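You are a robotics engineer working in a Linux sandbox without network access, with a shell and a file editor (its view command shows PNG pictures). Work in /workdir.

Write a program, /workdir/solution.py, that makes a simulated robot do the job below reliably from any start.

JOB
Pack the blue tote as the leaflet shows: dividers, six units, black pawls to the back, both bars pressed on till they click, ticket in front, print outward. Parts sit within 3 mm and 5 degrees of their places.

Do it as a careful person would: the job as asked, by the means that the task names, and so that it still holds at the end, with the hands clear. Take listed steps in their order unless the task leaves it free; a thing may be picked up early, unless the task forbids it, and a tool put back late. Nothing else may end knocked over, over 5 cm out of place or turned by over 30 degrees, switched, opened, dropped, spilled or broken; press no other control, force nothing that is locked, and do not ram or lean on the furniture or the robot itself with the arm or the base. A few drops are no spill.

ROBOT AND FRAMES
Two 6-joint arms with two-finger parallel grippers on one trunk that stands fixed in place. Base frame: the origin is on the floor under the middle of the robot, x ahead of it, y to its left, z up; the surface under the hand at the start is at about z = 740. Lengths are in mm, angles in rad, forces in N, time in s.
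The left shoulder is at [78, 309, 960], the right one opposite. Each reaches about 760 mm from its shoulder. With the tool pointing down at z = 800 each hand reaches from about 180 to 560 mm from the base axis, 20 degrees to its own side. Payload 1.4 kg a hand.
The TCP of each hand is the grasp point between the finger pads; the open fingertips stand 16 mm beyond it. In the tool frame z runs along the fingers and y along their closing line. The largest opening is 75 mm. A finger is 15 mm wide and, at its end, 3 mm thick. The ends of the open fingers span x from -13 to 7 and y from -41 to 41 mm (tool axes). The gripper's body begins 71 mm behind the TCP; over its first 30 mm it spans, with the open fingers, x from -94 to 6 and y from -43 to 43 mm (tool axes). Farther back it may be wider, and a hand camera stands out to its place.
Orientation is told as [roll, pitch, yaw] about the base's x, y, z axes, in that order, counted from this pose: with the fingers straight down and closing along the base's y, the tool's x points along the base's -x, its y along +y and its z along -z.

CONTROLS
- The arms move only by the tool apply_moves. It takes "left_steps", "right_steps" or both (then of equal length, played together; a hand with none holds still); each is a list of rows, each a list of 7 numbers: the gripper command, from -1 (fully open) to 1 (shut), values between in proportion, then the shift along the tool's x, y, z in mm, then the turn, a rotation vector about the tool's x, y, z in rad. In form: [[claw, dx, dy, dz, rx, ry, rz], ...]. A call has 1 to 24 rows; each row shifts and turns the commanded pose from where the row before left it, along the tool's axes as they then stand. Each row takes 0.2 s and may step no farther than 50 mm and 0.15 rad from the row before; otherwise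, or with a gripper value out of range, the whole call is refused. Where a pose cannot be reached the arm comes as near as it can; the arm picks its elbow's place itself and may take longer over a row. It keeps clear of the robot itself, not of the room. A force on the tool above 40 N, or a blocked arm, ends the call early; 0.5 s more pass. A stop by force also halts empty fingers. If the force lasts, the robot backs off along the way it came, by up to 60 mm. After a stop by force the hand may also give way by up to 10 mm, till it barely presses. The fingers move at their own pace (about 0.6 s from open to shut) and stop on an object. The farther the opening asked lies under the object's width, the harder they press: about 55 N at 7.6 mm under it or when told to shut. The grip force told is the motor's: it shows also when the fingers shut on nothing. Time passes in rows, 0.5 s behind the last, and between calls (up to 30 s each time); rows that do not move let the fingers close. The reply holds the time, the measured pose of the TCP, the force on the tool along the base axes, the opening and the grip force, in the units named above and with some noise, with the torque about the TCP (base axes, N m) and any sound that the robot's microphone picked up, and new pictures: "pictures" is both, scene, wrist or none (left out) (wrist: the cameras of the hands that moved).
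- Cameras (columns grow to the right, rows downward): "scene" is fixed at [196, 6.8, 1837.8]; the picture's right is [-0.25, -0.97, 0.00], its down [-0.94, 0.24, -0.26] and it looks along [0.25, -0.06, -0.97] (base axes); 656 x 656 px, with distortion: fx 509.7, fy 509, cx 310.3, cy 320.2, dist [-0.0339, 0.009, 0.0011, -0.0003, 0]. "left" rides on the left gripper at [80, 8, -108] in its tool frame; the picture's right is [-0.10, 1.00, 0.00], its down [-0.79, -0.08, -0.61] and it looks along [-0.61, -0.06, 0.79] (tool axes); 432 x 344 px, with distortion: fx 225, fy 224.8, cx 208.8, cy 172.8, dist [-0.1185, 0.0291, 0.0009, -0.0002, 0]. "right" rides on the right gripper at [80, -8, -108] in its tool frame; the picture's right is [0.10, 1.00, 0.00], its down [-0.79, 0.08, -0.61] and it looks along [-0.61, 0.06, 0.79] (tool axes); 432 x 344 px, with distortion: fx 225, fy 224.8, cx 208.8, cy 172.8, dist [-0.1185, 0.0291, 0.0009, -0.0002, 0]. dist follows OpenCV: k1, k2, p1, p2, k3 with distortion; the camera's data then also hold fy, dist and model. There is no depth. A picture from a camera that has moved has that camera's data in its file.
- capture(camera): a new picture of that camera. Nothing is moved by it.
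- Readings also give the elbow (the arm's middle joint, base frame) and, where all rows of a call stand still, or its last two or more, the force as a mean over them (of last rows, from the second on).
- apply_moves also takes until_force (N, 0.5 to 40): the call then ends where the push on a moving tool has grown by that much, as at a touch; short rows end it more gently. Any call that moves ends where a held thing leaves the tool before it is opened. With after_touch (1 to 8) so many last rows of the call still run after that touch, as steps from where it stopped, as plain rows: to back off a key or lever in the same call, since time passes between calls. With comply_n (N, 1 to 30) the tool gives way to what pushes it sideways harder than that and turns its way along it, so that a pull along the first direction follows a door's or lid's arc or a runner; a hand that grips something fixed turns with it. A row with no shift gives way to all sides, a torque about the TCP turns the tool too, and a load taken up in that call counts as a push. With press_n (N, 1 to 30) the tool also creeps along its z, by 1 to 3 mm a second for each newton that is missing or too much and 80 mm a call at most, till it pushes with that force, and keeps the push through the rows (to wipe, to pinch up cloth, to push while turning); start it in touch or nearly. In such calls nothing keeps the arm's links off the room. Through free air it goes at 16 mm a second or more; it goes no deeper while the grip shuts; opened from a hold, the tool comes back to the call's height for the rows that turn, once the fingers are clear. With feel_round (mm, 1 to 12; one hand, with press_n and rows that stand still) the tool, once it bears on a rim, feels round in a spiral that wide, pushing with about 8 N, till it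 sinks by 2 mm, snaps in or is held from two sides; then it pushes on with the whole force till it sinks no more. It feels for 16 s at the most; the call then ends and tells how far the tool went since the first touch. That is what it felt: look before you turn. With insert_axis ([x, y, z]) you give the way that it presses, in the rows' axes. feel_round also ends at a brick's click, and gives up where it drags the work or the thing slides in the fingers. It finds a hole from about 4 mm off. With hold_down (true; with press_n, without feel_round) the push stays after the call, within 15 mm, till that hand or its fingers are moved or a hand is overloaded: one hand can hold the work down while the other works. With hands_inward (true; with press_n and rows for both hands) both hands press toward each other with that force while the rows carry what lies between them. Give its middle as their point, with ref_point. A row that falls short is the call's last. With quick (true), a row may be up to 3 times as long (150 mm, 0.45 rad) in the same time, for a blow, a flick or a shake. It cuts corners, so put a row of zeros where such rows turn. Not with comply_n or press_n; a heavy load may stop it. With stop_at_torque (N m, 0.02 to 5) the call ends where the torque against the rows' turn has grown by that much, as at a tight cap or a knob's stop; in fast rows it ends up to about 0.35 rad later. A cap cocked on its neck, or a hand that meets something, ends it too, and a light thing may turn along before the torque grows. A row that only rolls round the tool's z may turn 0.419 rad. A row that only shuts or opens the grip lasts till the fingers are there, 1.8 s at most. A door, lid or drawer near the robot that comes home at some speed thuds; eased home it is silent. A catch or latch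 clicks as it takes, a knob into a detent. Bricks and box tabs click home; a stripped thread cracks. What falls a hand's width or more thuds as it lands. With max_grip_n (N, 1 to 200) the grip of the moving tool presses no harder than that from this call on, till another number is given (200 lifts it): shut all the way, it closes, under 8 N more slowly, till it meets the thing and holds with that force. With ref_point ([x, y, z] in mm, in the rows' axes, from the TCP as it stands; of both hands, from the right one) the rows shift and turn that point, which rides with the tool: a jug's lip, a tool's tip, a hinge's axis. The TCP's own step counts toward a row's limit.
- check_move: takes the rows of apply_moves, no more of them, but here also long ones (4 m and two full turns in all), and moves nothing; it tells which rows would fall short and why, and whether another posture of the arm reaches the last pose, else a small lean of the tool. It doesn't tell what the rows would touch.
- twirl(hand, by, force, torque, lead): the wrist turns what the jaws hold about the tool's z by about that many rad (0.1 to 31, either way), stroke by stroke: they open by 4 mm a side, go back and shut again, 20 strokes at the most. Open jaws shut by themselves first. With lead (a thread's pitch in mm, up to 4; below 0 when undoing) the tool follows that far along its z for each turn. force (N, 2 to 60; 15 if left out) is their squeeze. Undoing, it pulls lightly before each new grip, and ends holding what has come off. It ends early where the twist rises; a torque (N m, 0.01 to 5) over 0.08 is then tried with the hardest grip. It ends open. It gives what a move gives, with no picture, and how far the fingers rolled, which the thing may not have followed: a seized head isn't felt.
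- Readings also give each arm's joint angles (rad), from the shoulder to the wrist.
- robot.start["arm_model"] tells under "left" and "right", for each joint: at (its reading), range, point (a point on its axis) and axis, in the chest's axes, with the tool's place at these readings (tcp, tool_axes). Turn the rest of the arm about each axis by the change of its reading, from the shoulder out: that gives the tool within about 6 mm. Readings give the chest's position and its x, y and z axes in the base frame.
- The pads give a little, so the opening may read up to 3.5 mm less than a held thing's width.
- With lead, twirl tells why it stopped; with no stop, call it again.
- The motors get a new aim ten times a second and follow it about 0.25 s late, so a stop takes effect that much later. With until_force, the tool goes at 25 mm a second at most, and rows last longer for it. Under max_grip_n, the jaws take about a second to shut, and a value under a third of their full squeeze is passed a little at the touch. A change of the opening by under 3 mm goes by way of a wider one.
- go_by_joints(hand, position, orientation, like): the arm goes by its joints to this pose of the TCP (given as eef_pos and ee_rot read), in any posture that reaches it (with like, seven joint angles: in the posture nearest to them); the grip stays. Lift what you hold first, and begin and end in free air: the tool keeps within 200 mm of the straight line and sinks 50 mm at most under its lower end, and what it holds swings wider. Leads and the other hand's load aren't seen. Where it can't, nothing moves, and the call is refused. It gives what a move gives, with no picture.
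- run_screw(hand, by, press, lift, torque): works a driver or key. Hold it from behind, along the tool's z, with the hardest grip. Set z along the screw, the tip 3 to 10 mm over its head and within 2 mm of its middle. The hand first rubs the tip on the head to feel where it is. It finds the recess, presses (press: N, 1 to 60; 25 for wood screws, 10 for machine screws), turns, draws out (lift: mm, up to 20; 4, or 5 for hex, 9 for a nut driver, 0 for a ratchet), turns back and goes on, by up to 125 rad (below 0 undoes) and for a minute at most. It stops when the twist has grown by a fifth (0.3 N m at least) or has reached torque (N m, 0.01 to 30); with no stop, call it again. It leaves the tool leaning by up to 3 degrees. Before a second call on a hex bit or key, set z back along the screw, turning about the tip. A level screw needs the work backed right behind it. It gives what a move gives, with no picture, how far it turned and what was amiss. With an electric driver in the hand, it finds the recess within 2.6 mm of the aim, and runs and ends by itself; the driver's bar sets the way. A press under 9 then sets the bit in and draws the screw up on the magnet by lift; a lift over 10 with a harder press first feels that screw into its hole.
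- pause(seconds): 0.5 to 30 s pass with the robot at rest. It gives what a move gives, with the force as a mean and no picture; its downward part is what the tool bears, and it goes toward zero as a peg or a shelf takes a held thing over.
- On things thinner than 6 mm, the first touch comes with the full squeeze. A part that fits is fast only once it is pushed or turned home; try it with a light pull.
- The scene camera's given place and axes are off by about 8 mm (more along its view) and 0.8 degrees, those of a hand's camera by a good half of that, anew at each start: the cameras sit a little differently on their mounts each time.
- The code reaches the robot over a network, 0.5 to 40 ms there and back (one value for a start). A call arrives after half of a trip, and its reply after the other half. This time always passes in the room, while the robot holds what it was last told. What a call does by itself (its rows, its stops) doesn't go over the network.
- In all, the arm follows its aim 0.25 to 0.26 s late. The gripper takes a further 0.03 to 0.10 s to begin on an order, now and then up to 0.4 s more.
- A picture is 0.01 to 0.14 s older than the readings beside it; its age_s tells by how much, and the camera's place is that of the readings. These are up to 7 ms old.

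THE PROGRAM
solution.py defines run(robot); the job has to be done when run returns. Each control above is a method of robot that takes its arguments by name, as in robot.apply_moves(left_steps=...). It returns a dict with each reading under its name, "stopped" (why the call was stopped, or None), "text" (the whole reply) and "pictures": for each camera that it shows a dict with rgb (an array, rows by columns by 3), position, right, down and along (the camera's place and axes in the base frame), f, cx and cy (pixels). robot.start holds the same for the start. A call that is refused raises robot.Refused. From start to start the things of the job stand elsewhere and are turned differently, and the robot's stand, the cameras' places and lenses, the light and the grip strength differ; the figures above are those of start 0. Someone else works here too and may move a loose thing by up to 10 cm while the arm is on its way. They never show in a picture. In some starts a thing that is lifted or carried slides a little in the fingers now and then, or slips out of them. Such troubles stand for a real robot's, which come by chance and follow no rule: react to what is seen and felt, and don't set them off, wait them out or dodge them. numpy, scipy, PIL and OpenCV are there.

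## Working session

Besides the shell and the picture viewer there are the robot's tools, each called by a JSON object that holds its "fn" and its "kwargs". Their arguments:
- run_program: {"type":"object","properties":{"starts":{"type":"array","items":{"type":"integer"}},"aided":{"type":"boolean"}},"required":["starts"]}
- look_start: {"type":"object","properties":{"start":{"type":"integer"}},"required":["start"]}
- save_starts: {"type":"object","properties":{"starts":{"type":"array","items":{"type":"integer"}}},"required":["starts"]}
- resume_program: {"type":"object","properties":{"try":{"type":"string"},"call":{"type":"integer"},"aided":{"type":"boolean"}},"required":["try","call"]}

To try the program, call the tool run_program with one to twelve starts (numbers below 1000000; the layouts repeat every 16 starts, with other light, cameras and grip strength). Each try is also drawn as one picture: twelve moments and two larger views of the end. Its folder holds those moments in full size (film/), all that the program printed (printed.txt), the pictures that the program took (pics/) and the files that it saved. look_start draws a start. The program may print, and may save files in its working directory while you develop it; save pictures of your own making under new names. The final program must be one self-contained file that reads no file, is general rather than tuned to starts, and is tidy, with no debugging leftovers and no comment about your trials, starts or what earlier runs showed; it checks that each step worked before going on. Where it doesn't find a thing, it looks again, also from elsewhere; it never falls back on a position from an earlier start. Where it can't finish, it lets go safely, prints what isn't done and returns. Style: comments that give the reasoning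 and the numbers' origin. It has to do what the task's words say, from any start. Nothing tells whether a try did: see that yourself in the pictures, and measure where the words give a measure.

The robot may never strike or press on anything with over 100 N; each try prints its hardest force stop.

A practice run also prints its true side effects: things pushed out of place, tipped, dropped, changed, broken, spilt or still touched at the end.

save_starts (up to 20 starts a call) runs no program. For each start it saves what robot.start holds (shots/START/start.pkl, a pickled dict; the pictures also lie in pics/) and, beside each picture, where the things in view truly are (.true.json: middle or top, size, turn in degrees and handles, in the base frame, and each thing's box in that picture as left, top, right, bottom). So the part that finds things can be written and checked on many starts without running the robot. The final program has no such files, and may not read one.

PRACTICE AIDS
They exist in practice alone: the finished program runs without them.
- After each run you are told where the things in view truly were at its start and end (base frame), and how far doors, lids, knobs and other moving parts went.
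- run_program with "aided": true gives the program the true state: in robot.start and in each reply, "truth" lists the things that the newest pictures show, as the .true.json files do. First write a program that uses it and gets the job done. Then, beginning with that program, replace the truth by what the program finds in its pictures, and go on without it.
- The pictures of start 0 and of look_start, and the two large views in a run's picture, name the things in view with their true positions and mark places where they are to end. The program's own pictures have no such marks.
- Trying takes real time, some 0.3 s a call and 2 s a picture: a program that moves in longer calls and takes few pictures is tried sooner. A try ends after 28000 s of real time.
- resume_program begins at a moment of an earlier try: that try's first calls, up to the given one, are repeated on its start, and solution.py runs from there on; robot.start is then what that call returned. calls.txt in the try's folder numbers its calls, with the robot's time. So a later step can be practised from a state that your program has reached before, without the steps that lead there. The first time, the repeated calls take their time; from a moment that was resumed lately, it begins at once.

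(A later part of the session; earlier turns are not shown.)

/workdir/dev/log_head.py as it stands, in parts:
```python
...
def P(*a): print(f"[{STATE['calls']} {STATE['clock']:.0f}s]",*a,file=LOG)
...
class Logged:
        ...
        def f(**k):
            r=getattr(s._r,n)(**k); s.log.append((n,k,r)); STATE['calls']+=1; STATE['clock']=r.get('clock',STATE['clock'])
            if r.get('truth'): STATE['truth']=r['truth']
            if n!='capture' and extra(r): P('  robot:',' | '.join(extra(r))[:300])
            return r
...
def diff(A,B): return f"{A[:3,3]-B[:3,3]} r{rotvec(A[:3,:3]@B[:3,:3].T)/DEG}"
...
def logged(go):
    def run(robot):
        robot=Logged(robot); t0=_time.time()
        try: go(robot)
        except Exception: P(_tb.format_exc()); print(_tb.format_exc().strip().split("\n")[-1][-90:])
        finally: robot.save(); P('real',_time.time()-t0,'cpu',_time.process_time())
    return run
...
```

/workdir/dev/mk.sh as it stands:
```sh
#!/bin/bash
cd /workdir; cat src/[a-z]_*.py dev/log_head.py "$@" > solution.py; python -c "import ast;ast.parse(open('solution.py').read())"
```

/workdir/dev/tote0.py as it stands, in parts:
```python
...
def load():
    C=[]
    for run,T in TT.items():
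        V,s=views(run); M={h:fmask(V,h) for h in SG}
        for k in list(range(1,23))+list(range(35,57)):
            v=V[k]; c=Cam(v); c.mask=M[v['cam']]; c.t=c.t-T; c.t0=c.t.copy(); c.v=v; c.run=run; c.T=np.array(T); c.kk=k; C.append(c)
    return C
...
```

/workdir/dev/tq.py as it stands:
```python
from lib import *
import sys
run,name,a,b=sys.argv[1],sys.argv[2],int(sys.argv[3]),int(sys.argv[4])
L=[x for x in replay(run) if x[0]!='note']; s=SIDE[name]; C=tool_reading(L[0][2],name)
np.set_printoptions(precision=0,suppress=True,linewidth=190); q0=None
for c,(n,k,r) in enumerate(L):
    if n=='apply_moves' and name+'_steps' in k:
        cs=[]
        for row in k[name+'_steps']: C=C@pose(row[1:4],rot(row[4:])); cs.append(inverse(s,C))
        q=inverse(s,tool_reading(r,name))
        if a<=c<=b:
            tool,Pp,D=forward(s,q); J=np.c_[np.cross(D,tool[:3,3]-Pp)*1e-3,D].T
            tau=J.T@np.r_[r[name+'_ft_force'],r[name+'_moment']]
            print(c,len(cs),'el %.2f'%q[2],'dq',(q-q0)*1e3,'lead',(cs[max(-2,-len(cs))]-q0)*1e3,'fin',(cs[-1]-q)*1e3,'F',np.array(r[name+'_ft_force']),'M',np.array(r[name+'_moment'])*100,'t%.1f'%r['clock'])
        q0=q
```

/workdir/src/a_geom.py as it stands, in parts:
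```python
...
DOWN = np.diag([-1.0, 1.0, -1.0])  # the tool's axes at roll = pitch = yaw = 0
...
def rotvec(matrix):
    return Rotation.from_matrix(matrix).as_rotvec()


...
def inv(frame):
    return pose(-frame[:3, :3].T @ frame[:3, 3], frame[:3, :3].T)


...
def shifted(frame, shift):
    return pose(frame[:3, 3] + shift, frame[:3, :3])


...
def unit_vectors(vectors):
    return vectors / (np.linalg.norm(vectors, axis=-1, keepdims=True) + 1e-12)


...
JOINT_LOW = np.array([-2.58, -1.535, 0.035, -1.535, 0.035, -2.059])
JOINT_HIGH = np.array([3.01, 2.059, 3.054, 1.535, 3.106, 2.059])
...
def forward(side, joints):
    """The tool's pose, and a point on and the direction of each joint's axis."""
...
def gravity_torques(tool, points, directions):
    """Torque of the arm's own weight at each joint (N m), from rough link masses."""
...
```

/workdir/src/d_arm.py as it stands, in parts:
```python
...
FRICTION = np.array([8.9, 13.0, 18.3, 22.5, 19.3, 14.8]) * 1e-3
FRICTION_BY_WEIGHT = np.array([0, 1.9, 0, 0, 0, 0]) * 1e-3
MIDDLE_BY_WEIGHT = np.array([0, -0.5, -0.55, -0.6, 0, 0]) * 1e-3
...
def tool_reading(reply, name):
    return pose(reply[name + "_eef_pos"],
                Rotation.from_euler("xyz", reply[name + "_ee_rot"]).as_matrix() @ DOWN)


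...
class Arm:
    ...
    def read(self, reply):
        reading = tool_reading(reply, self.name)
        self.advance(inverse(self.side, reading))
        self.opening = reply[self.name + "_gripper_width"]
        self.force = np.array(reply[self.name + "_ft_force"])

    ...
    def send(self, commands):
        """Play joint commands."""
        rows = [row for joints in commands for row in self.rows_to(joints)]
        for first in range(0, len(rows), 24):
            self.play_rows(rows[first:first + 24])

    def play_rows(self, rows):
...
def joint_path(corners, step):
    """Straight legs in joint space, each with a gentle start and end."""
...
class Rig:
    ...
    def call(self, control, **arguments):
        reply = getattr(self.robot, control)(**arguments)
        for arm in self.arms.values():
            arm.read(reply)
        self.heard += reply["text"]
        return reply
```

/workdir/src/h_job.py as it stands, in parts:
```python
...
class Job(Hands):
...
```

```bash
cd /workdir/dev; ls -la an.pkl; python an2.py 2>&1 | cut -c1-150
```

```text
-rw-r--r-- 1 agent agent 4687955 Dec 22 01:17 an.pkl
('017_start16', 'left') 88 D [-0.2  0.9 -0.1  2.9 -1.6 -0.7] mid [-0.  -0.2 -2.4 -2.5 -0.5  0.7] elbow res 12.4 -> 10.2
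('017_start16', 'right') 212 D [-0.6  0.2 -0.2 -1.2 -1.4 -1.5] mid [-0.3 -1.4  0.5 -0.6 -0.9 -0.5] elbow res 13.2 -> 12.6
('017_start17', 'left') 104 D [ 0.2  0.7 -0.1  0.7 -0.6  0.4] mid [-0.1  1.1 -1.8 -1.1 -0.   0.3] elbow res 6.6 -> 4.3
('017_start17', 'right') 105 D [-0.9 -0.1 -0.8  2.1 -0.1 -0.6] mid [-0.2 -2.5  3.4 -3.   0.8  0.4] elbow res 3.7 -> 3.9
('017_start18', 'left') 111 D [-0.2 -1.6  1.5 -0.8 -0.1 -0.2] mid [ 0.2  0.6 -2.   2.3  1.9 -1. ] elbow res 20.3 -> 17.2
('017_start18', 'right') 120 D [ 0.3 -0.5  0.2 -0.4  1.3 -0.4] mid [-0.1 -1.6  0.7 -1.2 -1.3  0.7] elbow res 32.5 -> 33.9
('017_start19', 'left') 157 D [ 0.1 -0.3  0.8  0.7 -4.1  3. ] mid [-0.4  2.2 -0.2 -3.6 -4.3 -3.1] elbow res 15.0 -> 14.9
('017_start19', 'right') 114 D [-0.7  0.8 -1.2  0.2 -0.3 -2.8] mid [-0.4  2.3 -7.5  3.6  0.4 -1.6] elbow res 11.4 -> 15.2
('017_start21', 'left') 90 D [-0.1 -0.1 -0.6  1.3 -0.7  1.8] mid [-0.3 -3.7  0.4  0.   0.1  0.1] elbow res 8.4 -> 9.7
('017_start21', 'right') 72 D [-0.   0.8  0.3  1.1 -0.5  0.7] mid [ 0.2 -1.   1.9 -2.3  1.6  0.4] elbow res 10.9 -> 7.9
('017_start22', 'left') 138 D [-1.5  0.5  1.6  3.6 -0.5  0.8] mid [-0.3  0.3  0.8 -3.3 -3.1  0.1] elbow res 14.7 -> 11.4
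('017_start22', 'right') 116 D [ 0.6 -0.8  1.5 -1.8 -0.8  0.1] mid [-0.  -2.1  2.8 -5.3 -1.4  1.1] elbow res 6.1 -> 6.8
('017_start23', 'left') 121 D [-1.   0.5  0.8  0.8 -2.5  0.7] mid [-0.3 -0.8  1.9 -2.4 -0.7  0.3] elbow res 13.3 -> 9.7
('017_start23', 'right') 121 D [ 0.4  0.7  1.1  4.8 -0.5 -1. ] mid [-0.   0.4 -1.  -4.1  2.  -1.2] elbow res 9.3 -> 7.3
('017_start24', 'left') 126 D [-0.7 -0.4 -0.2 -1.9 -1.4  0.2] mid [-0.   0.7  1.  -4.1  0.5 -0.8] elbow res 11.0 -> 8.9
('017_start24', 'right') 128 D [ 0.8 -0.3  0.3  1.3 -1.4  0.7] mid [ 0.2 -0.1 -0.3 -1.2  0.3  0.4] elbow res 8.8 -> 8.1
('017_start26', 'left') 122 D [-0.8 -0.1  0.9 -1.4 -0.6 -1.5] mid [ 0.2  0.4 -0.5 -2.4  0.   0.4] elbow res 12.8 -> 9.4
('017_start26', 'right') 120 D [ 0.4  0.1 -0.9  0.7 -0.5 -1.6] mid [-0.2 -0.9 -1.5 -1.7  0.6 -0.3] elbow res 7.5 -> 8.0
('017_start29', 'left') 122 D [ 1.7  0.9  0.8  1.9 -3.7 -2.1] mid [ 0.4 -2.8  2.3 -1.1 -2.5  1.6] elbow res 23.6 -> 10.8
('017_start29', 'right') 91 D [ 0.7 -0.5  0.5  0.7 -1.1  0.5] mid [ 0.1 -0.1 -0.5 -3.   0.7  0.2] elbow res 7.5 -> 7.7
('017_start30', 'left') 126 D [-0.5 -0.2  2.1  4.4  1.5  0.6] mid [-0.1 -0.8 -1.2 -0.7 -1.9  1.5] elbow res 19.4 -> 20.4
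('017_start30', 'right') 249 D [-0.5 -0.3  0.8 -1.4 -4.2 -0.2] mid [-0.1 -2.3  6.6 -3.7 -1.   0.7] elbow res 7.3 -> 6.7
('017_start31', 'left') 100 D [ 1.6  0.6  0.5  0.6 -2.1 -1.4] mid [ 0.3  0.1  1.1 -1.1 -1.   0.9] elbow res 14.6 -> 10.8
('017_start31', 'right') 94 D [ 0.4  0.4 -1.5  1.5 -2.3 -0.6] mid [-0.  -1.6 -2.3  0.5 -2.1  0.7] elbow res 9.5 -> 8.4
('020_start25', 'left') 104 D [ 0.2 -1.4 -0.2 -3.  -0.8 -1.4] mid [ 0.4  0.6  1.4 -3.1  2.9 -1. ] elbow res 12.2 -> 9.2
('020_start25', 'right') 21 D [ 1.5 -1.  -1.6 -1.4  1.4  4.1] mid [ 0.6 -4.9 -2.3  3.4  1.9  2.1] elbow res 7.7 -> 5.5
('/020_start9', 'left') 64 D [-0.5  0.6 -3.1 -0.7 -8.3 -2.2] mid [ 0.2 -1.1 -8.6 11.4  3.8  0.5] elbow res 18.0 -> 20.1
('/020_start9', 'right') 37 D [-0.   0.1  0.9  2.5 -2.8 -0.7] mid [-0.1  0.9  4.8 -6.1  2.2  0.1] elbow res 12.8 -> 13.0
0.4 9 2.3 13.8
0.6 152 2.5 11.0
0.7 359 -0.3 10.2
0.8 540 -1.1 9.2
0.9 442 -0.0 8.4
1 299 0.3 7.1
1.2 133 -0.6 5.8
1.5 158 0.5 5.0
```

```bash
cd /workdir; cat > dev/x4.py <<'EOF'
def go(robot):
    np.set_printoptions(precision=2,suppress=True,linewidth=170)
    j=Job(robot); a=j.left
    def reach_test(tag):
        out=[]
        for swing,pitch,lift in ((0,0.9,0.9),(0.0,0.3,0.2),(-0.8,0.9,0.9)):
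            q=np.array([swing,lift,0.25,pitch,np.pi/2,0.]); G,Pp,D=forward(1,q); u=unit_vectors(Pp[3]-Pp[1])
            G=shifted(G,30*u); rel=inv(a.command)@G
            r=robot.check_move(left_steps=[[-1,*rel[:3,3].tolist(),*rotvec(rel[:3,:3]).tolist()]])
            P(tag,r['text'][:400].replace('\n',' | '))
    reach_test('start')
    goal=forward(1,np.array([-0.3,0.2,1.6,1.2,np.pi/2,0]))[0]
    r=robot.go_by_joints(hand='left',position=goal[:3,3].tolist(),orientation=Rotation.from_matrix(goal[:3,:3]@DOWN).as_euler('xyz').tolist())
    P(r['text'][:900]); a.read(r); a.command=goal; P(diff(tool_reading(r,'left'),goal))
    reach_test('after')
run=logged(go)
EOF
dev/mk.sh dev/x4.py
```

```text
(no output)
```

{"fn": "run_program", "kwargs": {"starts": [9], "aided": true}}

```text
start 9: the program ran to its end; ended at 3 s after 7 calls; force stops 0; side effects: none; picture: runs/021_start9/film.png
truly, at the start (base frame, mm): long divider middle [540.0, -303.0, 777.0], turned 0.0 degrees; short divider middle [575.0, -227.0, 777.0], turned 0.0 degrees; short divider middle [570.0, -281.0, 777.0], turned 0.0 degrees; finished ratchet unit middle [446.0, 178.0, 767.0], turned -5.0 degrees; finished ratchet unit middle [434.0, 288.0, 767.0], turned -5.0 degrees; finished ratchet unit middle [559.0, 181.0, 767.0], turned 178.0 degrees; finished ratchet unit middle [562.0, 306.0, 767.0], turned 11.0 degrees; finished ratchet unit middle [704.0, 196.0, 767.0], turned 4.0 degrees; finished ratchet unit middle [814.0, 222.0, 767.0], turned 178.0 degrees; lot ticket middle [428.0, -248.0, 789.0], turned -90.0 degrees; yellow stacking bar middle [540.0, -341.0, 753.0], turned -90.0 degrees; yellow stacking bar middle [540.0, -381.0, 753.0], turned -90.0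 degrees; folded blue t-shirt middle [419.0, 553.0, 769.0], turned -89.0 degrees; folded blue t-shirt middle [426.0, 556.0, 749.0], turned -91.0 degrees; jack board middle [404.0, -767.0, 755.0], turned -90.0 degrees; jack board middle [470.0, -767.0, 755.0], turned -90.0 degrees
truly, at the end (base frame, mm): long divider middle [540.0, -303.0, 777.0], turned 0.0 degrees; short divider middle [575.0, -227.0, 777.0], turned 0.0 degrees; short divider middle [570.0, -281.0, 777.0], turned 0.0 degrees; finished ratchet unit middle [446.0, 178.0, 767.0], turned -5.0 degrees; finished ratchet unit middle [434.0, 288.0, 767.0], turned -5.0 degrees; finished ratchet unit middle [559.0, 181.0, 767.0], turned 178.0 degrees; finished ratchet unit middle [562.0, 306.0, 767.0], turned 11.0 degrees; finished ratchet unit middle [704.0, 196.0, 767.0], turned 4.0 degrees; finished ratchet unit middle [814.0, 222.0, 767.0], turned 178.0 degrees; lot ticket middle [428.0, -248.0, 789.0], turned -90.0 degrees; yellow stacking bar middle [540.0, -341.0, 753.0], turned -90.0 degrees; yellow stacking bar middle [540.0, -381.0, 753.0], turned -90.0 degrees; folded blue t-shirt middle [419.0, 553.0, 769.0], turned -89.0 degrees; folded blue t-shirt middle [426.0, 556.0, 749.0], turned -91.0 degrees; jack board middle [404.0, -767.0, 755.0], turned -90.0 degrees; jack board middle [470.0, -767.0, 755.0], turned -90.0 degrees
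```

```bash
cd /workdir; cat runs/021_start9/log.txt | cut -c1-600
```

```text
[1 0s]   robot: left hand would fall short: row 1 (row 1: the arm can't take that pose from this posture; short by 82.0 mm and 0.175 rad; no clear posture reaches the last pose from here; it does with the tool turned by [0.0, -0.524, 0.0] rad about the base axes)
[1 0s] start left hand would fall short: row 1 (row 1: the arm can't take that pose from this posture; short by 82.0 mm and 0.175 rad; no clear posture reaches the last pose from here; it does with the tool turned by [0.0, -0.524, 0.0] rad about the base axes)
[2 0s]   robot: left hand would fall short: row 1 (row 1: the arm is stretched; short by 102.0 mm and 0.349 rad; no clear posture reaches the last pose from here)
[2 0s] start left hand would fall short: row 1 (row 1: the arm is stretched; short by 102.0 mm and 0.349 rad; no clear posture reaches the last pose from here)
[3 0s]   robot: left hand would fall short: row 1 (row 1: the arm can't take that pose from this posture; short by 80.0 mm and 0.244 rad; no clear posture reaches the last pose from here; it does with the tool turned by [0.384, -0.367, 0.0] rad about the base axes)
[3 0s] start left hand would fall short: row 1 (row 1: the arm can't take that pose from this posture; short by 80.0 mm and 0.244 rad; no clear posture reaches the last pose from here; it does with the tool turned by [0.384, -0.367, 0.0] rad about the base axes)
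[4 3s] clock: 2.8
left_eef_pos: [351.0, 395.5, 978.9]
left_ee_rot: [0.021, -0.124, 0.234]
left_ft_force: [-3.4, -0.9, -1.9]
left_moment: [0.06, 0.06, -0.07]
left_gripper_width: 74.8
left_finger_force: 0.0
left_joint angles: [-0.3, 0.18, 0.0, 1.618, 1.216, 1.583, -0.066]
left_elbow: [124.0, 320.5, 1221.5]
right_eef_pos: [255.1, -473.3, 964.6]
right_ee_rot: [0.002, 0.028, -0.016]
right_ft_force: [0.1, -0.2, -0.1]
right_moment: [0.02, 0.03, 0.0]
right_gripper_width: 74.7
right_finger_force: 0.0
right_joint angles: [-0.621, 0.113, 0.0, 1.772, 1.281, 1.585, -0.604]
right_elbow: [99.7, -329.9, 1222.5]
chest position: [0.1, 0.1, 960.0]
chest axes: [[1.0, 0.0, 0.0], [0.0, 1.0, 0.0], [0.0, 0.0, 1.0]]
[4 3s] [-9.95  2.4   1.5 ] r[ 0.88  1.29 -3.62]
[5 3s]   robot: left hand would fall short: row 1 (row 1: the arm can't take that pose from this posture; short by 79.0 mm and 0.192 rad; no clear posture reaches the last pose from here; it does with the tool turned by [0.0, -0.524, 0.0] rad about the base axes)
[5 3s] after left hand would fall short: row 1 (row 1: the arm can't take that pose from this posture; short by 79.0 mm and 0.192 rad; no clear posture reaches the last pose from here; it does with the tool turned by [0.0, -0.524, 0.0] rad about the base axes)
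[6 3s]   robot: left hand would fall short: row 1 (row 1: the arm is stretched; short by 92.0 mm and 0.297 rad; no clear posture reaches the last pose from here)
[6 3s] after left hand would fall short: row 1 (row 1: the arm is stretched; short by 92.0 mm and 0.297 rad; no clear posture reaches the last pose from here)
[7 3s]   robot: left hand would fall short: row 1 (row 1: the arm can't take that pose from this posture; short by 77.0 mm and 0.192 rad; no clear posture reaches the last pose from here; it does with the tool turned by [0.384, -0.14, 0.332] rad about the base axes)
[7 3s] after left hand would fall short: row 1 (row 1: the arm can't take that pose from this posture; short by 77.0 mm and 0.192 rad; no clear posture reaches the last pose from here; it does with the tool turned by [0.384, -0.14, 0.332] rad about the base axes)
[7 3s] real 4.6103270053863525 cpu 2.427520581
```

```bash
cd /workdir; cat > dev/x4.py <<'EOF'
def go(robot):
    np.set_printoptions(precision=0,suppress=True,linewidth=220)
    j=Job(robot); a=j.left
    def ramp(tag,q0):
        a.send(list(joint_path([a.joints,q0],0.1))+[q0,q0]); out=[]
        for d in [*range(-5,-51,-5),*range(-40,51,10),*range(40,-1,-10)]:
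            a.send([q0+[0,0,d*1e-3,0,0,0]]); out.append([d,*((a.joints-q0)*1e3)[1:4],a.force[0]])
        P(tag,q0*100,'\n',np.array(out).T)
    far=np.array([0.29,0.8,0.62,0.8,0.88,-1.05]); far2=np.array([0.0,0.7,0.62,1.2,1.57,0])
    ramp('start',far); ramp('start',far2)
    q=np.array([-0.3,0.2,1.6,1.2,np.pi/2,0]); a.send(list(joint_path([a.joints,q],0.1)))
    goal=forward(1,q)[0]
    r=robot.go_by_joints(hand='left',position=goal[:3,3].tolist(),orientation=Rotation.from_matrix(goal[:3,:3]@DOWN).as_euler('xyz').tolist())
    a.read(r); a.command=goal; P((a.joints-q)*1e3)
    ramp('after',far); ramp('after',far2)
run=logged(go)
EOF
dev/mk.sh dev/x4.py
```

```text
(no output)
```

{"fn": "run_program", "kwargs": {"starts": [9], "aided": true}}

```text
start 9: the program ran to its end; ended at 104 s after 108 calls; force stops 0; side effects: none; picture: runs/022_start9/film.png
truly, at the start (base frame, mm): long divider middle [540.0, -303.0, 777.0], turned 0.0 degrees; short divider middle [575.0, -227.0, 777.0], turned 0.0 degrees; short divider middle [570.0, -281.0, 777.0], turned 0.0 degrees; finished ratchet unit middle [446.0, 178.0, 767.0], turned -5.0 degrees; finished ratchet unit middle [434.0, 288.0, 767.0], turned -5.0 degrees; finished ratchet unit middle [559.0, 181.0, 767.0], turned 178.0 degrees; finished ratchet unit middle [562.0, 306.0, 767.0], turned 11.0 degrees; finished ratchet unit middle [704.0, 196.0, 767.0], turned 4.0 degrees; finished ratchet unit middle [814.0, 222.0, 767.0], turned 178.0 degrees; lot ticket middle [428.0, -248.0, 789.0], turned -90.0 degrees; yellow stacking bar middle [540.0, -341.0, 753.0], turned -90.0 degrees; yellow stacking bar middle [540.0, -381.0, 753.0], turned -90.0 degrees; folded blue t-shirt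 middle [419.0, 553.0, 769.0], turned -89.0 degrees; folded blue t-shirt middle [426.0, 556.0, 749.0], turned -91.0 degrees; jack board middle [404.0, -767.0, 755.0], turned -90.0 degrees; jack board middle [470.0, -767.0, 755.0], turned -90.0 degrees
truly, at the end (base frame, mm): long divider middle [540.0, -303.0, 777.0], turned 0.0 degrees; short divider middle [575.0, -227.0, 777.0], turned 0.0 degrees; short divider middle [570.0, -281.0, 777.0], turned 0.0 degrees; finished ratchet unit middle [446.0, 178.0, 767.0], turned -5.0 degrees; finished ratchet unit middle [434.0, 288.0, 767.0], turned -5.0 degrees; finished ratchet unit middle [559.0, 181.0, 767.0], turned 178.0 degrees; finished ratchet unit middle [562.0, 306.0, 767.0], turned 11.0 degrees; finished ratchet unit middle [704.0, 196.0, 767.0], turned 4.0 degrees; finished ratchet unit middle [814.0, 222.0, 767.0], turned 178.0 degrees; lot ticket middle [428.0, -248.0, 789.0], turned -90.0 degrees; yellow stacking bar middle [540.0, -341.0, 753.0], turned -90.0 degrees; yellow stacking bar middle [540.0, -381.0, 753.0], turned -90.0 degrees; jack board middle [404.0, -767.0, 755.0], turned -90.0 degrees; folded blue t-shirt middle [419.0, 553.0, 769.0], turned -89.0 degrees; jack board middle [470.0, -767.0, 755.0], turned -90.0 degrees; folded blue t-shirt middle [426.0, 556.0, 749.0], turned -91.0 degrees
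```

```bash
cd /workdir; cat runs/022_start9/log.txt | cut -c1-220
```

```text
[27 27s] start [  29.   80.   62.   80.   88. -105.] 
 [[ -5. -10. -15. -20. -25. -30. -35. -40. -45. -50. -40. -30. -20. -10.   0.  10.  20.  30.  40.  50.  40.  30.  20.  10.   0.]
 [ -8.  -9. -12. -12.  -7.  -7. -15. -13.  -7. -18.  -7.  -6.  -4.   1.  -0.   8.   5.   6.   6.  11.   6.  -1.   3.   2.   2.]
 [-19. -12.  -7. -34. -45. -29. -10. -36. -44. -29. -35. -22.  -3.   6.  16.  39.  45.  45.  45.  54.  66.  29.  20.  22.  20.]
 [ 12.  13.   7.   3.   9.   7.  -2.   2.   6.  -6.   7.   4.   3.   1.  -4.  -6. -12.  -8. -10.  -4. -10. -10.  -2.  -3.  -1.]
 [  2.  -3.   1.  -6.   2.   3.  -6.  -5.   4.  -7.   3.  -1.  -1.   4.  -1.   6.   2.  -4.  -0.   5.  -3.  -5.   2.   1.   3.]]
[53 51s] start [  0.  70.  62. 120. 157.   0.] 
 [[ -5. -10. -15. -20. -25. -30. -35. -40. -45. -50. -40. -30. -20. -10.   0.  10.  20.  30.  40.  50.  40.  30.  20.  10.   0.]
 [ 13.  10.  12.   5.   2.   1.   6.   2.   0.   5.  -2.   5.   4.   6.   8.  12.  13.  10.  15.   9.  12.  11.   9.   7.   3.]
 [ 29.   3. -13.   5. -10. -10.  -2.  -9. -23. -14. -11. -20. -15.  26.  19.  30.  28.  61.  43.  52.  46.  29.  16.  10.  17.]
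 [-27.  -7.  -5. -13. -14. -14.  -7. -11. -13. -12. -17. -11. -13. -10.  -8.  -4.  -2.  -7.  -1.  -7.  -5.  -1.   2.   1.  -3.]
 [ -2.   6.   1.  -1.  -2.  -3.   5.  -2.  -2.   4.  -5.   5.   1.  -2.   4.   2.   4.  -2.   1.  -4.   1.   2.  -2.   2.  -4.]]
[55 55s] [  6.  27. -16.  20. -15. -13.]
[82 80s] after [  29.   80.   62.   80.   88. -105.] 
 [[ -5. -10. -15. -20. -25. -30. -35. -40. -45. -50. -40. -30. -20. -10.   0.  10.  20.  30.  40.  50.  40.  30.  20.  10.   0.]
 [-21.  -3.  -4.  -6.  -1.  -6.  -3.  -9.  -6. -10. -10.  -2.  -1.   0.   4.   5.  11.   8.  12.  12.  11.  15.   9.   4.   6.]
 [ -2. -39. -13. -10. -26. -15. -36. -25. -56. -40. -41. -43.   4.  -8.  11.  13.  48.  56.  50.  61.  63.  54.  53.  21.  16.]
 [ -0.  11.   7.   6.  14.   8.  10.   3.   7.   3.   1.  10.   1.   2.  -1.  -0.  -3.  -8.  -4.  -6.  -7.   0.  -8. -12.  -9.]
 [ -7.   0.   2.  -1.   2.  -3.   0.  -0.   3.  -2.  -0.   4.   2.  -2.   3.   2.   4.   0.   7.   4.   1.   3.   0.  -3.   2.]]
[108 104s] after [  0.  70.  62. 120. 157.   0.] 
 [[ -5. -10. -15. -20. -25. -30. -35. -40. -45. -50. -40. -30. -20. -10.   0.  10.  20.  30.  40.  50.  40.  30.  20.  10.   0.]
 [ 10.   9.  -0.   6.   4.   1.  -0.  -4.  -5.  -5.  -7.  -4.   6.   8.  10.   9.  11.  15.  13.  21.  13.   7.   3.   1.  -1.]
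 [ 11.  -7.  14. -12. -25.  -7.  -9. -31. -33. -33. -38. -31. -10.  -0.  17.  32.  30.  44.  47.  55.  45.  47.  47.  29.  17.]
 [-19.  -2. -12.  -4.   4.  -0.  -2.  -5.  -7.  -6.  -5.  -4.   7.   7.   6.  -2.   1.   3.   2.   8.   0.  -6. -12. -11.  -7.]
 [  4.   6.  -5.   2.   5.  -4.  -1.  -0.   4.  -2.  -7.   3.   4.   5.   5.   1.   5.   6.   6.   8.  -0.  -3.  -3.  -4.  -3.]]
[108 104s] real 84.479745388031 cpu 2.755016057
```

```bash
cd /workdir; cat > dev/x4.py <<'EOF'
def go(robot):
    np.set_printoptions(precision=0,suppress=True,linewidth=220)
    j=Job(robot); a=j.left
    q0=np.array([0.0,0.7,0.62,1.2,1.57,0])
    a.send(list(joint_path([a.joints,q0],0.1))+[q0,q0])
    def series(tag,f,n=12):
        out=[]
        for k in range(n):
            f(k); r=robot.log[-1][2]; q=np.delete(r['left_joint angles'],2)
            out.append([*((q-q0)*1e3)[1:4],(a.joints[2]-q[2])*1e3,a.force[0]])
        P(tag,'\n',np.array(out).T)
    z=[-1,0,0,0,0,0,0]
    series('zero1',lambda k:a.play_rows([z]))
    series('zero6',lambda k:a.play_rows([z]*6),8)
    series('pause',lambda k:j.call('pause',seconds=.5),8)
    series('tiny',lambda k:a.send([q0+[0,0,0,0,0,1e-4*(-1)**k]]))
    series('roll',lambda k:a.send([q0+[0,0,0,0,0,.02*(-1)**k]]))
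    series('swing',lambda k:a.send([q0+[.015*(-1)**k,0,0,0,0,0]]))
    series('lift',lambda k:a.send([q0+[0,.04*(-1)**k,0,0,0,0]]))
    series('lift+zeros',lambda k:a.send([q0+[0,.04*(-1)**k,0,0,0,0]]*4))
run=logged(go)
EOF
dev/mk.sh dev/x4.py
```

```text
(no output)
```

{"fn": "run_program", "kwargs": {"starts": [9], "aided": true}}

```text
start 9: the program ran to its end; ended at 89 s after 89 calls; force stops 0; side effects: none; picture: runs/023_start9/film.png
truly, at the start (base frame, mm): long divider middle [540.0, -303.0, 777.0], turned 0.0 degrees; short divider middle [575.0, -227.0, 777.0], turned 0.0 degrees; short divider middle [570.0, -281.0, 777.0], turned 0.0 degrees; finished ratchet unit middle [446.0, 178.0, 767.0], turned -5.0 degrees; finished ratchet unit middle [434.0, 288.0, 767.0], turned -5.0 degrees; finished ratchet unit middle [559.0, 181.0, 767.0], turned 178.0 degrees; finished ratchet unit middle [562.0, 306.0, 767.0], turned 11.0 degrees; finished ratchet unit middle [704.0, 196.0, 767.0], turned 4.0 degrees; finished ratchet unit middle [814.0, 222.0, 767.0], turned 178.0 degrees; lot ticket middle [428.0, -248.0, 789.0], turned -90.0 degrees; yellow stacking bar middle [540.0, -341.0, 753.0], turned -90.0 degrees; yellow stacking bar middle [540.0, -381.0, 753.0], turned -90.0 degrees; folded blue t-shirt middle [419.0, 553.0, 769.0], turned -89.0 degrees; folded blue t-shirt middle [426.0, 556.0, 749.0], turned -91.0 degrees; jack board middle [404.0, -767.0, 755.0], turned -90.0 degrees; jack board middle [470.0, -767.0, 755.0], turned -90.0 degrees
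truly, at the end (base frame, mm): long divider middle [540.0, -303.0, 777.0], turned 0.0 degrees; short divider middle [575.0, -227.0, 777.0], turned 0.0 degrees; short divider middle [570.0, -281.0, 777.0], turned 0.0 degrees; finished ratchet unit middle [446.0, 178.0, 767.0], turned -5.0 degrees; finished ratchet unit middle [434.0, 288.0, 767.0], turned -5.0 degrees; finished ratchet unit middle [559.0, 181.0, 767.0], turned 178.0 degrees; finished ratchet unit middle [562.0, 306.0, 767.0], turned 11.0 degrees; finished ratchet unit middle [704.0, 196.0, 767.0], turned 4.0 degrees; finished ratchet unit middle [814.0, 222.0, 767.0], turned 178.0 degrees; lot ticket middle [428.0, -248.0, 789.0], turned -90.0 degrees; yellow stacking bar middle [540.0, -341.0, 753.0], turned -90.0 degrees; yellow stacking bar middle [540.0, -381.0, 753.0], turned -90.0 degrees; jack board middle [404.0, -767.0, 755.0], turned -90.0 degrees; folded blue t-shirt middle [419.0, 553.0, 769.0], turned -89.0 degrees; jack board middle [470.0, -767.0, 755.0], turned -90.0 degrees; folded blue t-shirt middle [426.0, 556.0, 749.0], turned -91.0 degrees
```

```bash
cd /workdir; cat runs/023_start9/log.txt | cut -c1-220
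```

```text
[13 15s] zero1 
 [[-16. -14. -14. -14. -14. -14. -14. -14. -14. -14. -14. -14.]
 [  7.   7.   7.   7.   7.   7.   7.   7.   7.   7.   7.   7.]
 [-13. -13. -13. -13. -13. -13. -13. -13. -13. -13. -13. -13.]
 [ -5.  -5.  -5.  -5.  -7.  -7.  -7.  -4.  -2.  -2.  -2.  -2.]
 [ -3.  -3.  -3.  -3.  -2.  -3.  -2.  -3.  -3.  -3.  -3.  -4.]]
[21 29s] zero6 
 [[-14. -14. -14. -14. -14. -14. -12. -12.]
 [  7.   5.   5.   7.   7.   5.   5.   5.]
 [-13. -13. -13. -13. -13. -13. -13. -13.]
 [ -4.  -2.  -3.  -5.  -7.  -5.  -5.  -7.]
 [ -3.  -4.  -2.  -4.  -4.  -3.  -3.  -3.]]
[29 37s] pause 
 [[-12. -12. -12. -12. -12. -12. -12. -12.]
 [  5.   5.   5.   5.   3.   3.   3.   3.]
 [-13. -13. -13. -13. -13. -13. -13. -13.]
 [ -7.  -5.  -5.  -5.  -3.  -5.  -5.  -5.]
 [ -3.  -3.  -4.  -4.  -4.  -3.  -3.  -2.]]
[41 46s] tiny 
 [[-12. -12. -12. -12. -12. -11. -11. -11. -11. -11. -11. -11.]
 [  3.   3.   3.   3.   3.   3.   3.   3.   3.   3.   1.   1.]
 [-13. -13. -13. -13. -13. -13. -13. -13. -11. -11. -11. -11.]
 [ -5.  -5.  -5.  -4.  -4.  -5.  -5.  -5.  -5.  -5.  -3.  -5.]
 [ -3.  -3.  -3.  -3.  -2.  -3.  -3.  -2.  -3.  -3.  -3.  -2.]]
[53 54s] roll 
 [[ -5. -12.  -7.  -5.  -5.  -7.  -5. -11.  -5.  -4.   0.  -2.]
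 [  8.   1.  -7.   1.  14.  -6.  -7.  -6. -13.  -4.  -6.  -6.]
 [ -6. -10.  -4.  -3.  -3.  -3.  -1.  -6.   1.   4.   6.   6.]
 [  1.   3.  -0.  -7.   4.   8.   6.  -0.  -0.   3.   1.   1.]
 [  3.  -6.  -3.   1.   0.  -1.   2.  -6.  -3.   1.   4.   3.]]
[65 63s] swing 
 [[ -2.  -5.   0.  -2.   3.   5.   9.  12.   5.   7.   9.   2.]
 [ -4. -11. -30.  -6. -21. -21. -11.   8.   7. -27. -14.   3.]
 [  6.  -3.   6.   4.  10.  11.  13.   8.  -4.   4.   6.  -1.]
 [ -8.  -7.   1.   3.  -3.   1.   5.   5.  -4.  -4.   3.   2.]
 [  0.  -6.  -1.  -6.   0.   0.   3.   5.  -4.   2.   3.  -5.]]
[77 73s] lift 
 [[ 26.  12.  23. -19.  21.   9.  -5. -16.  -4.  -7.  33. -18.]
 [-13. -14.  14.  10.   5. -13.  40.  22.  38.  24.   3.   7.]
 [ -1.  10.  -8.   8.  -6.   8.  -8.   4.  -6.  -3. -10.   3.]
 [ -0.  -0.  -8.   6.  -7.  -5.  -5.   1.   1.   4.   1.  -0.]
 [ -1.   5.  -7.   4.  -3.   7.  -4.   6.  -5.   1.  -5.   3.]]
[89 89s] lift+zeros 
 [[ 33. -12.   7. -26.  23. -11.  23.   5.  26.  -5.  24. -16.]
 [ -2.   1.  34.  34.  26.  10.  28.  12.  12.  -6.  12.  -2.]
 [ -8.   6. -10.  -6. -24. -13. -24. -20. -15.  -4. -17.  -3.]
 [  0.   0.  -5.   3.   3.   1.   3.  -7.   8.  -6.  -0.   1.]
 [ -2.   6.  -4.   6.  -5.   4.  -6.  -0.  -4.   6.  -6.   6.]]
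[89 89s] real 77.99492311477661 cpu 2.892309523
```

```bash
cd /workdir; cat > dev/x4.py <<'EOF'
def go(robot):
    np.set_printoptions(precision=0,suppress=True,linewidth=220)
    j=Job(robot); a=j.left
    q0=np.array([0.0,0.7,0.62,1.2,1.57,0])
    a.send(list(joint_path([a.joints,q0],0.1))+[q0,q0])
    def series(tag,f,n=12):
        out=[]
        for k in range(n):
            f(k); r=robot.log[-1][2]; q=np.delete(r['left_joint angles'],2)
            out.append([*((q-q0)*1e3)[1:3],*(10*a.force[[0,1]])])
        P(tag,'\n',np.array(out).T)
    e=np.eye(6)*1e-3; zig=np.r_[1:9,7:-9:-1,-7:1]
    series('radial 2mrad',lambda k:a.send([q0+2*zig[k]*(e[2]-e[1]/2-e[3]/2)]),32)
    for s in (1,2,4,8): series(f'roll {s}',lambda k:a.send([q0+s*e[5]*(-1)**k]),8)
    series('roll there and back',lambda k:a.send([q0+30*e[5],q0]),10)
    series('roll slow',lambda k:a.send([q0+x*e[5]*(-1)**k for x in np.linspace(-20,20,21)]),8)
    series('lift slow',lambda k:a.send([q0+x*e[1]*(-1)**k for x in np.linspace(-40,40,21)]),8)
    series('roll then tiny',lambda k:a.send([q0+20*e[5]*(-1)**k,q0+20.2*e[5]*(-1)**k,q0+20.4*e[5]*(-1)**k]),10)
run=logged(go)
EOF
dev/mk.sh dev/x4.py
```

```text
(no output)
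```

{"fn": "run_program", "kwargs": {"starts": [9], "aided": true}}

```text
start 9: the program ran to its end; ended at 150 s after 101 calls; force stops 0; side effects: none; picture: runs/024_start9/film.png
truly, at the start (base frame, mm): long divider middle [540.0, -303.0, 777.0], turned 0.0 degrees; short divider middle [575.0, -227.0, 777.0], turned 0.0 degrees; short divider middle [570.0, -281.0, 777.0], turned 0.0 degrees; finished ratchet unit middle [446.0, 178.0, 767.0], turned -5.0 degrees; finished ratchet unit middle [434.0, 288.0, 767.0], turned -5.0 degrees; finished ratchet unit middle [559.0, 181.0, 767.0], turned 178.0 degrees; finished ratchet unit middle [562.0, 306.0, 767.0], turned 11.0 degrees; finished ratchet unit middle [704.0, 196.0, 767.0], turned 4.0 degrees; finished ratchet unit middle [814.0, 222.0, 767.0], turned 178.0 degrees; lot ticket middle [428.0, -248.0, 789.0], turned -90.0 degrees; yellow stacking bar middle [540.0, -341.0, 753.0], turned -90.0 degrees; yellow stacking bar middle [540.0, -381.0, 753.0], turned -90.0 degrees; folded blue t-shirt middle [419.0, 553.0, 769.0], turned -89.0 degrees; folded blue t-shirt middle [426.0, 556.0, 749.0], turned -91.0 degrees; jack board middle [404.0, -767.0, 755.0], turned -90.0 degrees; jack board middle [470.0, -767.0, 755.0], turned -90.0 degrees
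truly, at the end (base frame, mm): long divider middle [540.0, -303.0, 777.0], turned 0.0 degrees; short divider middle [575.0, -227.0, 777.0], turned 0.0 degrees; short divider middle [570.0, -281.0, 777.0], turned 0.0 degrees; finished ratchet unit middle [446.0, 178.0, 767.0], turned -5.0 degrees; finished ratchet unit middle [434.0, 288.0, 767.0], turned -5.0 degrees; finished ratchet unit middle [559.0, 181.0, 767.0], turned 178.0 degrees; finished ratchet unit middle [562.0, 306.0, 767.0], turned 11.0 degrees; finished ratchet unit middle [704.0, 196.0, 767.0], turned 4.0 degrees; finished ratchet unit middle [814.0, 222.0, 767.0], turned 178.0 degrees; lot ticket middle [428.0, -248.0, 789.0], turned -90.0 degrees; yellow stacking bar middle [540.0, -341.0, 753.0], turned -90.0 degrees; yellow stacking bar middle [540.0, -381.0, 753.0], turned -90.0 degrees; jack board middle [404.0, -767.0, 755.0], turned -90.0 degrees; folded blue t-shirt middle [419.0, 553.0, 769.0], turned -89.0 degrees; folded blue t-shirt middle [426.0, 556.0, 749.0], turned -91.0 degrees; green cloth tray middle [745.0, 555.0, 755.0], turned -90.0 degrees
```

```bash
cd /workdir; cat runs/024_start9/log.txt | cut -c1-220
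```

```text
[33 30s] radial 2mrad 
 [[-18. -14. -16. -16. -16. -16. -16. -16. -14. -14. -14. -16. -16. -16. -14. -14. -14. -16. -16. -16. -16. -16. -16.  -9.  -7.  -7.  -7.  -5.  -5.  -4.  -4.  -4.]
 [ 12.   5.   8.   8.   8.   8.   8.   8.   5.   7.   7.  14.  10.  10.   7.   7.   7.  14.  14.  14.  12.  12.  12. -14. -18. -18. -18. -18. -18. -18. -18. -18.]
 [-31.  14. -14. -16. -15.  -5. -13.  -9.  10.  14.   7. -41. -16. -16.  11.   4.   1. -39. -31. -38. -42. -57. -38. -38. -10. -11. -12. -20. -13.  20.  33.  19.]
 [  4.  -1.  -1.   5.   8.   0.   2.   8.   2.  -1.  14.   1.   4.   6.   4.   1.   0.   8.   2.   2.  -3.  -8.   5.  -1.   3.   8.   8.   1.  -4.   0.   7.  -7.]]
[41 35s] roll 1 
 [[ -4.  -4.  -4.  -4.  -4.  -4.  -4.  -4.]
 [-18. -18. -18. -16. -16. -16. -16. -16.]
 [ 22.  28.  24.  15.  26.  17.  13.  21.]
 [  2.   3.   7.  -5.  -3.  -3.  -2.  -7.]]
[49 41s] roll 2 
 [[ -4.  -4.  -4.  -4.  -4.  -2.  -2.  -2.]
 [-16. -16. -14. -14. -14. -14. -14. -14.]
 [ 23.  16.  21.  22.  19.   9.  17.  22.]
 [  7.   0.  -1.  -1.  -7.   2.  -7.  -5.]]
[57 47s] roll 4 
 [[ -2.  -2.  -5.  -5.  -4.  -4.  -4.  -4.]
 [-14. -14.  -9.  -9. -13. -13. -11. -11.]
 [ 27.  17. -18. -17.   7.  10. -11.  -5.]
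 [  2.   1.   0.  -5.   2. -11.  11.   4.]]
[65 53s] roll 8 
 [[ -2.  -4.  -4.  -7.  -4.  -2.   2.  -2.]
 [-14.  -7.  -9.  -2.  -9. -11.   0.   5.]
 [ 37. -21.  -4. -58. -15.  -6.  35. -10.]
 [ -4.   9.   5.  -3.  -2.  -5.   7.  -7.]]
[75 62s] roll there and back 
 [[ -4.  -5.   0.  -5.   0.   5.   5.  -2.  -5.  -2.]
 [ 12.  14.  -4.   1.  -9.  17.  19.  22.   8.  -4.]
 [-46. -58.  22. -48.  31.  39.  51. -32. -65.  -7.]
 [ -3.   1.  -1.   7.   9.  -3.  -4.  -3.  -6.  -8.]]
[83 100s] roll slow 
 [[  3.   0.   2.   0.   0.   2.   2.  -5.]
 [ 14.   3.  21.  -6.  -7.  22.  24.  15.]
 [ 27.  14.  -6.  35.  33.  21. -16. -52.]
 [  3.   3.  -4.   2.  -3.  -2.   5.   7.]]
[91 138s] lift slow 
 [[ 19.   3.  31.   2.  26.  -5.  30.  10.]
 [  3. -14.  -4. -14.   1. -14. -21. -13.]
 [ 18.  36. -65.  33. -49.  72.   6.  -8.]
 [ -5.   0.   4.   5.   3.   6.   2. -10.]]
[101 150s] roll then tiny 
 [[ 14.  16.  19.  16.  14.  17.  14.  19.  16.  19.]
 [-14. -16.   3.   8.  14.   7.   1.  17.   8.  17.]
 [ 12.  29.  42.   1. -22.   7.   2.  63.   4.  76.]
 [  6.  -1.   6.   2.  11.   4.  13.  -7.   3.  -3.]]
[101 150s] real 110.95506429672241 cpu 2.27440874
```

```bash
cd /workdir/dev; cat > an3.py <<'EOF'
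from lib import *
O=pickle.load(open('an.pkl','rb')); np.set_printoptions(precision=0,suppress=True,linewidth=190)
for o in O:
    cs=o['cs']
    if o['run']!='/020_start9' or o['name']!='left' or len(cs)<2: continue
    s=1; lim=np.minimum(cs-JOINT_LOW,JOINT_HIGH-cs).min(0)
    if len(cs)<5 or len(cs)==25 or abs(cs[-2]-cs[-3]).max()>1e-6:
        if lim.min()<.1: print(o['c'],'lim',lim*1e3)
        continue
    h=np.sign(cs[-2]-cs[-1])*(abs(cs[-2]-cs[-1])>.004); use=(h*(o['q']-o['q0'])>.02)
    tool,P,D=forward(s,cs[-2]); w=gravity_torques(tool,P,D)
    e=cs[-2]-o['q']-MIDDLE_BY_WEIGHT*w-h*(FRICTION+FRICTION_BY_WEIGHT*abs(w))
    if use.sum()>2: print(o['c'],'el %.2f'%o['q'][2],' '.join(f'{x*1e3:4.0f}' if u else '   .' for x,u in zip(e,use)),'lim %.2f'%lim.min(),lim.argmin())
EOF
python an3.py
```

```text
2 el 1.75   -2    4   -3    7    .   -1 lim 0.25 3
7 el 0.83    1    .   10   -1    0    1 lim 0.35 3
11 el 1.53    2    2   -2    5    5    2 lim 0.47 3
16 el 1.31   -2   -3   -0   -1    .   -3 lim 0.28 3
18 el 1.75   -6   -0   -3    2    .   -4 lim 0.26 3
40 el 1.59    .   -3   11   -5    .   -5 lim 1.13 3
42 el 1.63    .    1    4   -2    .    . lim 1.19 4
45 el 1.52    .   -8   -1   -0    .    . lim 1.09 3
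47 el 0.75    3  -12   20  -21    8    4 lim 0.71 2
67 el 0.80    .   -9   23  -12    .    . lim 0.77 2
75 el 1.77    .   -1    3   -4    .    . lim 0.25 5
77 el 1.81    .   -4    7   -5    .    . lim 0.25 5
80 el 1.68    .  -11   10   -7    .    . lim 0.26 5
82 el 1.34    .   -8   11    .    .   -5 lim 0.44 3
85 el 1.44    .   -1    1    4    .    . lim 0.54 3
86 el 1.47    .   -3    4   -1    .    . lim 0.60 3
95 el 1.41    .   -9   10   -2    .    . lim 0.54 3
99 el 1.75   -8   -0    2    0    .   -6 lim 0.26 3
157 el 1.57    0   -8   13    .    6    1 lim 0.07 5
159 lim [2725. 1461. 1475.  292.  820.   87.]
160 el 1.64    .   -6    4   -2    .   -2 lim 0.05 5
162 el 1.67    .   -7    9   -6    .    . lim 0.07 5
164 lim [2731. 1315. 1377.  523.  820.   77.]
165 el 1.57    .   -9    7   -5    .    . lim 0.08 5
168 lim [2716. 1300. 1150.  273.  819.   77.]
170 el 0.55    .  -34   32   -5    .    . lim 0.52 2
172 el 0.50    .  -35   48  -31   -3    . lim 0.50 2
175 el 0.70    .  -25   28  -24    .    . lim 0.64 2
203 el 0.71    3  -92   62  -97   23   -5 lim 0.16 3
205 el 1.05    3  -67   20  -92   40  -17 lim 0.24 3
207 el 0.78    6  -99  102  -68   31    3 lim 0.11 3
209 el 1.18   -4  -91   62 -104  -18    5 lim 0.11 3
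214 el 0.90    6  -74   47    .   53   -9 lim 0.39 3
219 el 0.71    5  -91   58  -94   21   -5 lim 0.16 3
221 el 1.07    3  -60   10  -88   41  -21 lim 0.25 3
223 el 0.80    6  -86   88  -66   27    2 lim 0.11 3
225 el 1.18   -6  -97   66 -111  -18    4 lim 0.12 3
230 el 0.90    4  -68   47    .   52  -11 lim 0.39 3
```

```bash
cd /workdir/dev; python tq.py 020_start9 left 44 68 | cut -c1-170; grep -n -E "robot:" ../runs/020_start9/log.txt | cut -c1-250
```

```text
44 1 el 1.63 dq [ 1. -0. -0.  0.  0.  1.] lead [ 1. -5.  3. -4. -2. -1.] fin [ 1. -5.  4. -4. -2. -2.] F [ 1. -1. -0.] M [1. 0. 1.] t157.0
45 11 el 1.52 dq [   2. -124. -112.  248.    1.    1.] lead [   0. -170. -135.  269.   -2.   -2.] fin [ -1. -15.  -4.  -0.  -3.  -3.] F [ 1.  1. -1.] M [3. 0. 2.] t159.8
47 15 el 0.75 dq [ 616.  407. -768.  277.  353.  556.] lead [ 628.  426. -770.  278.  380.  575.] fin [  2. -17.  17. -21.   7.   4.] F [-1.  1. -1.] M [ 1.  0. -1.] t168
49 5 el 0.74 dq [ -0.   9. -10.  -6.  10.  10.] lead [  3.  26. -12. -34.  35.  26.] fin [  3. -20.  16.  -6.   5.   1.] F [-1.  1. -1.] M [-8.  1.  1.] t171.3
50 8 el 0.84 dq [  0.  -8. 104. -88.   2.   0.] lead [  13.  -54.  108. -103.   24.    2.] fin [  3. -10. -14.   7.   2.   1.] F [ 1.  0. -1.] M [ 4.  0. -1.] t173.5
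51 5 el 0.84 dq [ 1. 10. -7. -1.  1.  1.] lead [ 13.  29.  -2. -28.   3.   1.] fin [  2. -17.   4.  -6.   2.   0.] F [-2.  2. -2.] M [-3. -2.  0.] t175.0
52 8 el 0.89 dq [  2.  17.  58. -67.  -0.  -0.] lead [  12.   36.   79. -101.    3.    1.] fin [  0. -18.   3. -13.   3.   1.] F [-1.  3. -1.] M [-2.  0.  0.] t177.2
53 5 el 0.89 dq [-2.  0. -1. -8.  2.  1.] lead [-10. -51.  29. -46.  24.   1.] fin [  2. -15.  12. -16.   1.   1.] F [ 1. -1. -0.] M [ 4. -1.  3.] t178.7
54 6 el 0.93 dq [  0.  12.  32. -44.   1.  -1.] lead [  1.  35.  52. -73.   2.   1.] fin [  1. -13.   1.  -8.   1.   1.] F [-1.  0. -1.] M [-1.  4. -1.] t180.4
55 6 el 0.94 dq [ -1.  22.  19. -44.  -2.   0.] lead [  2.  40.  50. -87.   2.   2.] fin [  3. -18.  13. -21.   4.   2.] F [ 4. -4. -1.] M [ 7.  2. -1.] t182.2
57 4 el 0.95 dq [  3.  -1.   4. -14.   1. -10.] lead [ 14. -18.  14. -44.   3. -26.] fin [  1. -18.  10.  -7.   2.  -1.] F [ 3. -4. -0.] M [1. 3. 4.] t184.5
58 4 el 0.95 dq [-1. -2.  5.  5. -2. -6.] lead [ 12. -11.  -1.  25.   1. -19.] fin [ 4. -9. -6. -3.  3.  2.] F [0. 0. 0.] M [-2. -1.  1.] t185.8
59 4 el 0.95 dq [-0.  0. -1.  0. -0. -0.] lead [ 13. -11.  -1. -29.   1.   0.] fin [  3. -12.  -0.  -8.   1.   1.] F [-2.  1. -1.] M [ 0. -4.  2.] t187.2
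60 4 el 0.95 dq [ 1.  0. -2.  2.  1.  1.] lead [ 13. -11.  -1. -30.   1.  17.] fin [  2. -11.   1.  -9.   1.   1.] F [ 1.  0. -0.] M [5. 2. 1.] t188.5
61 4 el 0.95 dq [ 0. -0. -0.  0.  0.  0.] lead [  2. -11.  -1. -30.   1.   1.] fin [  2. -11.  -1.  -8.   1.   1.] F [-1.  2. -1.] M [ 0. -2. -2.] t189.8
62 4 el 0.94 dq [  1.  -0. -12.  -2.   1.  -0.] lead [  2. -11.  -1. -31.   1.   1.] fin [  1. -11.  11.  -6.  -0.   1.] F [ 2. -1. -0.] M [ 4.  2. -4.] t191.2
63 4 el 0.94 dq [-0. -2.  2.  3. -0. -0.] lead [  2. -11.  -1.  27.   1.   1.] fin [ 2. -9. -3.  2.  1.  1.] F [-0.  2. -0.] M [-1. -1.  0.] t192.5
64 7 el 0.94 dq [ 0. 13. -1. -0.  0.  0.] lead [ 2. 46. -1. -4.  1.  1.] fin [ 2. -3.  0. -4.  1.  0.] F [-1.  1.  1.] M [0. 6. 1.] t194.4
65 1 el 0.94 dq [-0.  0. -2.  2. -0. -0.] lead [  2. -11.  -1.  -4.   1.   1.] fin [  2. -11.   1.  -6.   1.   1.] F [-2.  1. -2.] M [-3.  0.  1.] t195.2
66 1 el 0.94 dq [-0.  0.  0. -0. -0. -0.] lead [  2. -11.   1.  -6.   1.   1.] fin [  2. -11.   1.  -6.   1.   1.] F [-1.  1.  0.] M [-2. -2. -3.] t196.1
67 9 el 0.80 dq [  -1.  -49. -136.  179.   -2.   -1.] lead [ -10. -102. -134.  189.    0.   -1.] fin [  1. -17.  20. -13.   2.  -0.] F [ 3. -3.  0.] M [ 4.  4. -3.] t198.
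68 1 el 0.80 dq [-0. -1.  3. -2. -0. -0.] lead [  1. -17.  20. -13.   2.  -0.] fin [  1. -16.  17. -11.   2.   0.] F [ 3. -4. -0.] M [-2.  5.  2.] t199.3
```

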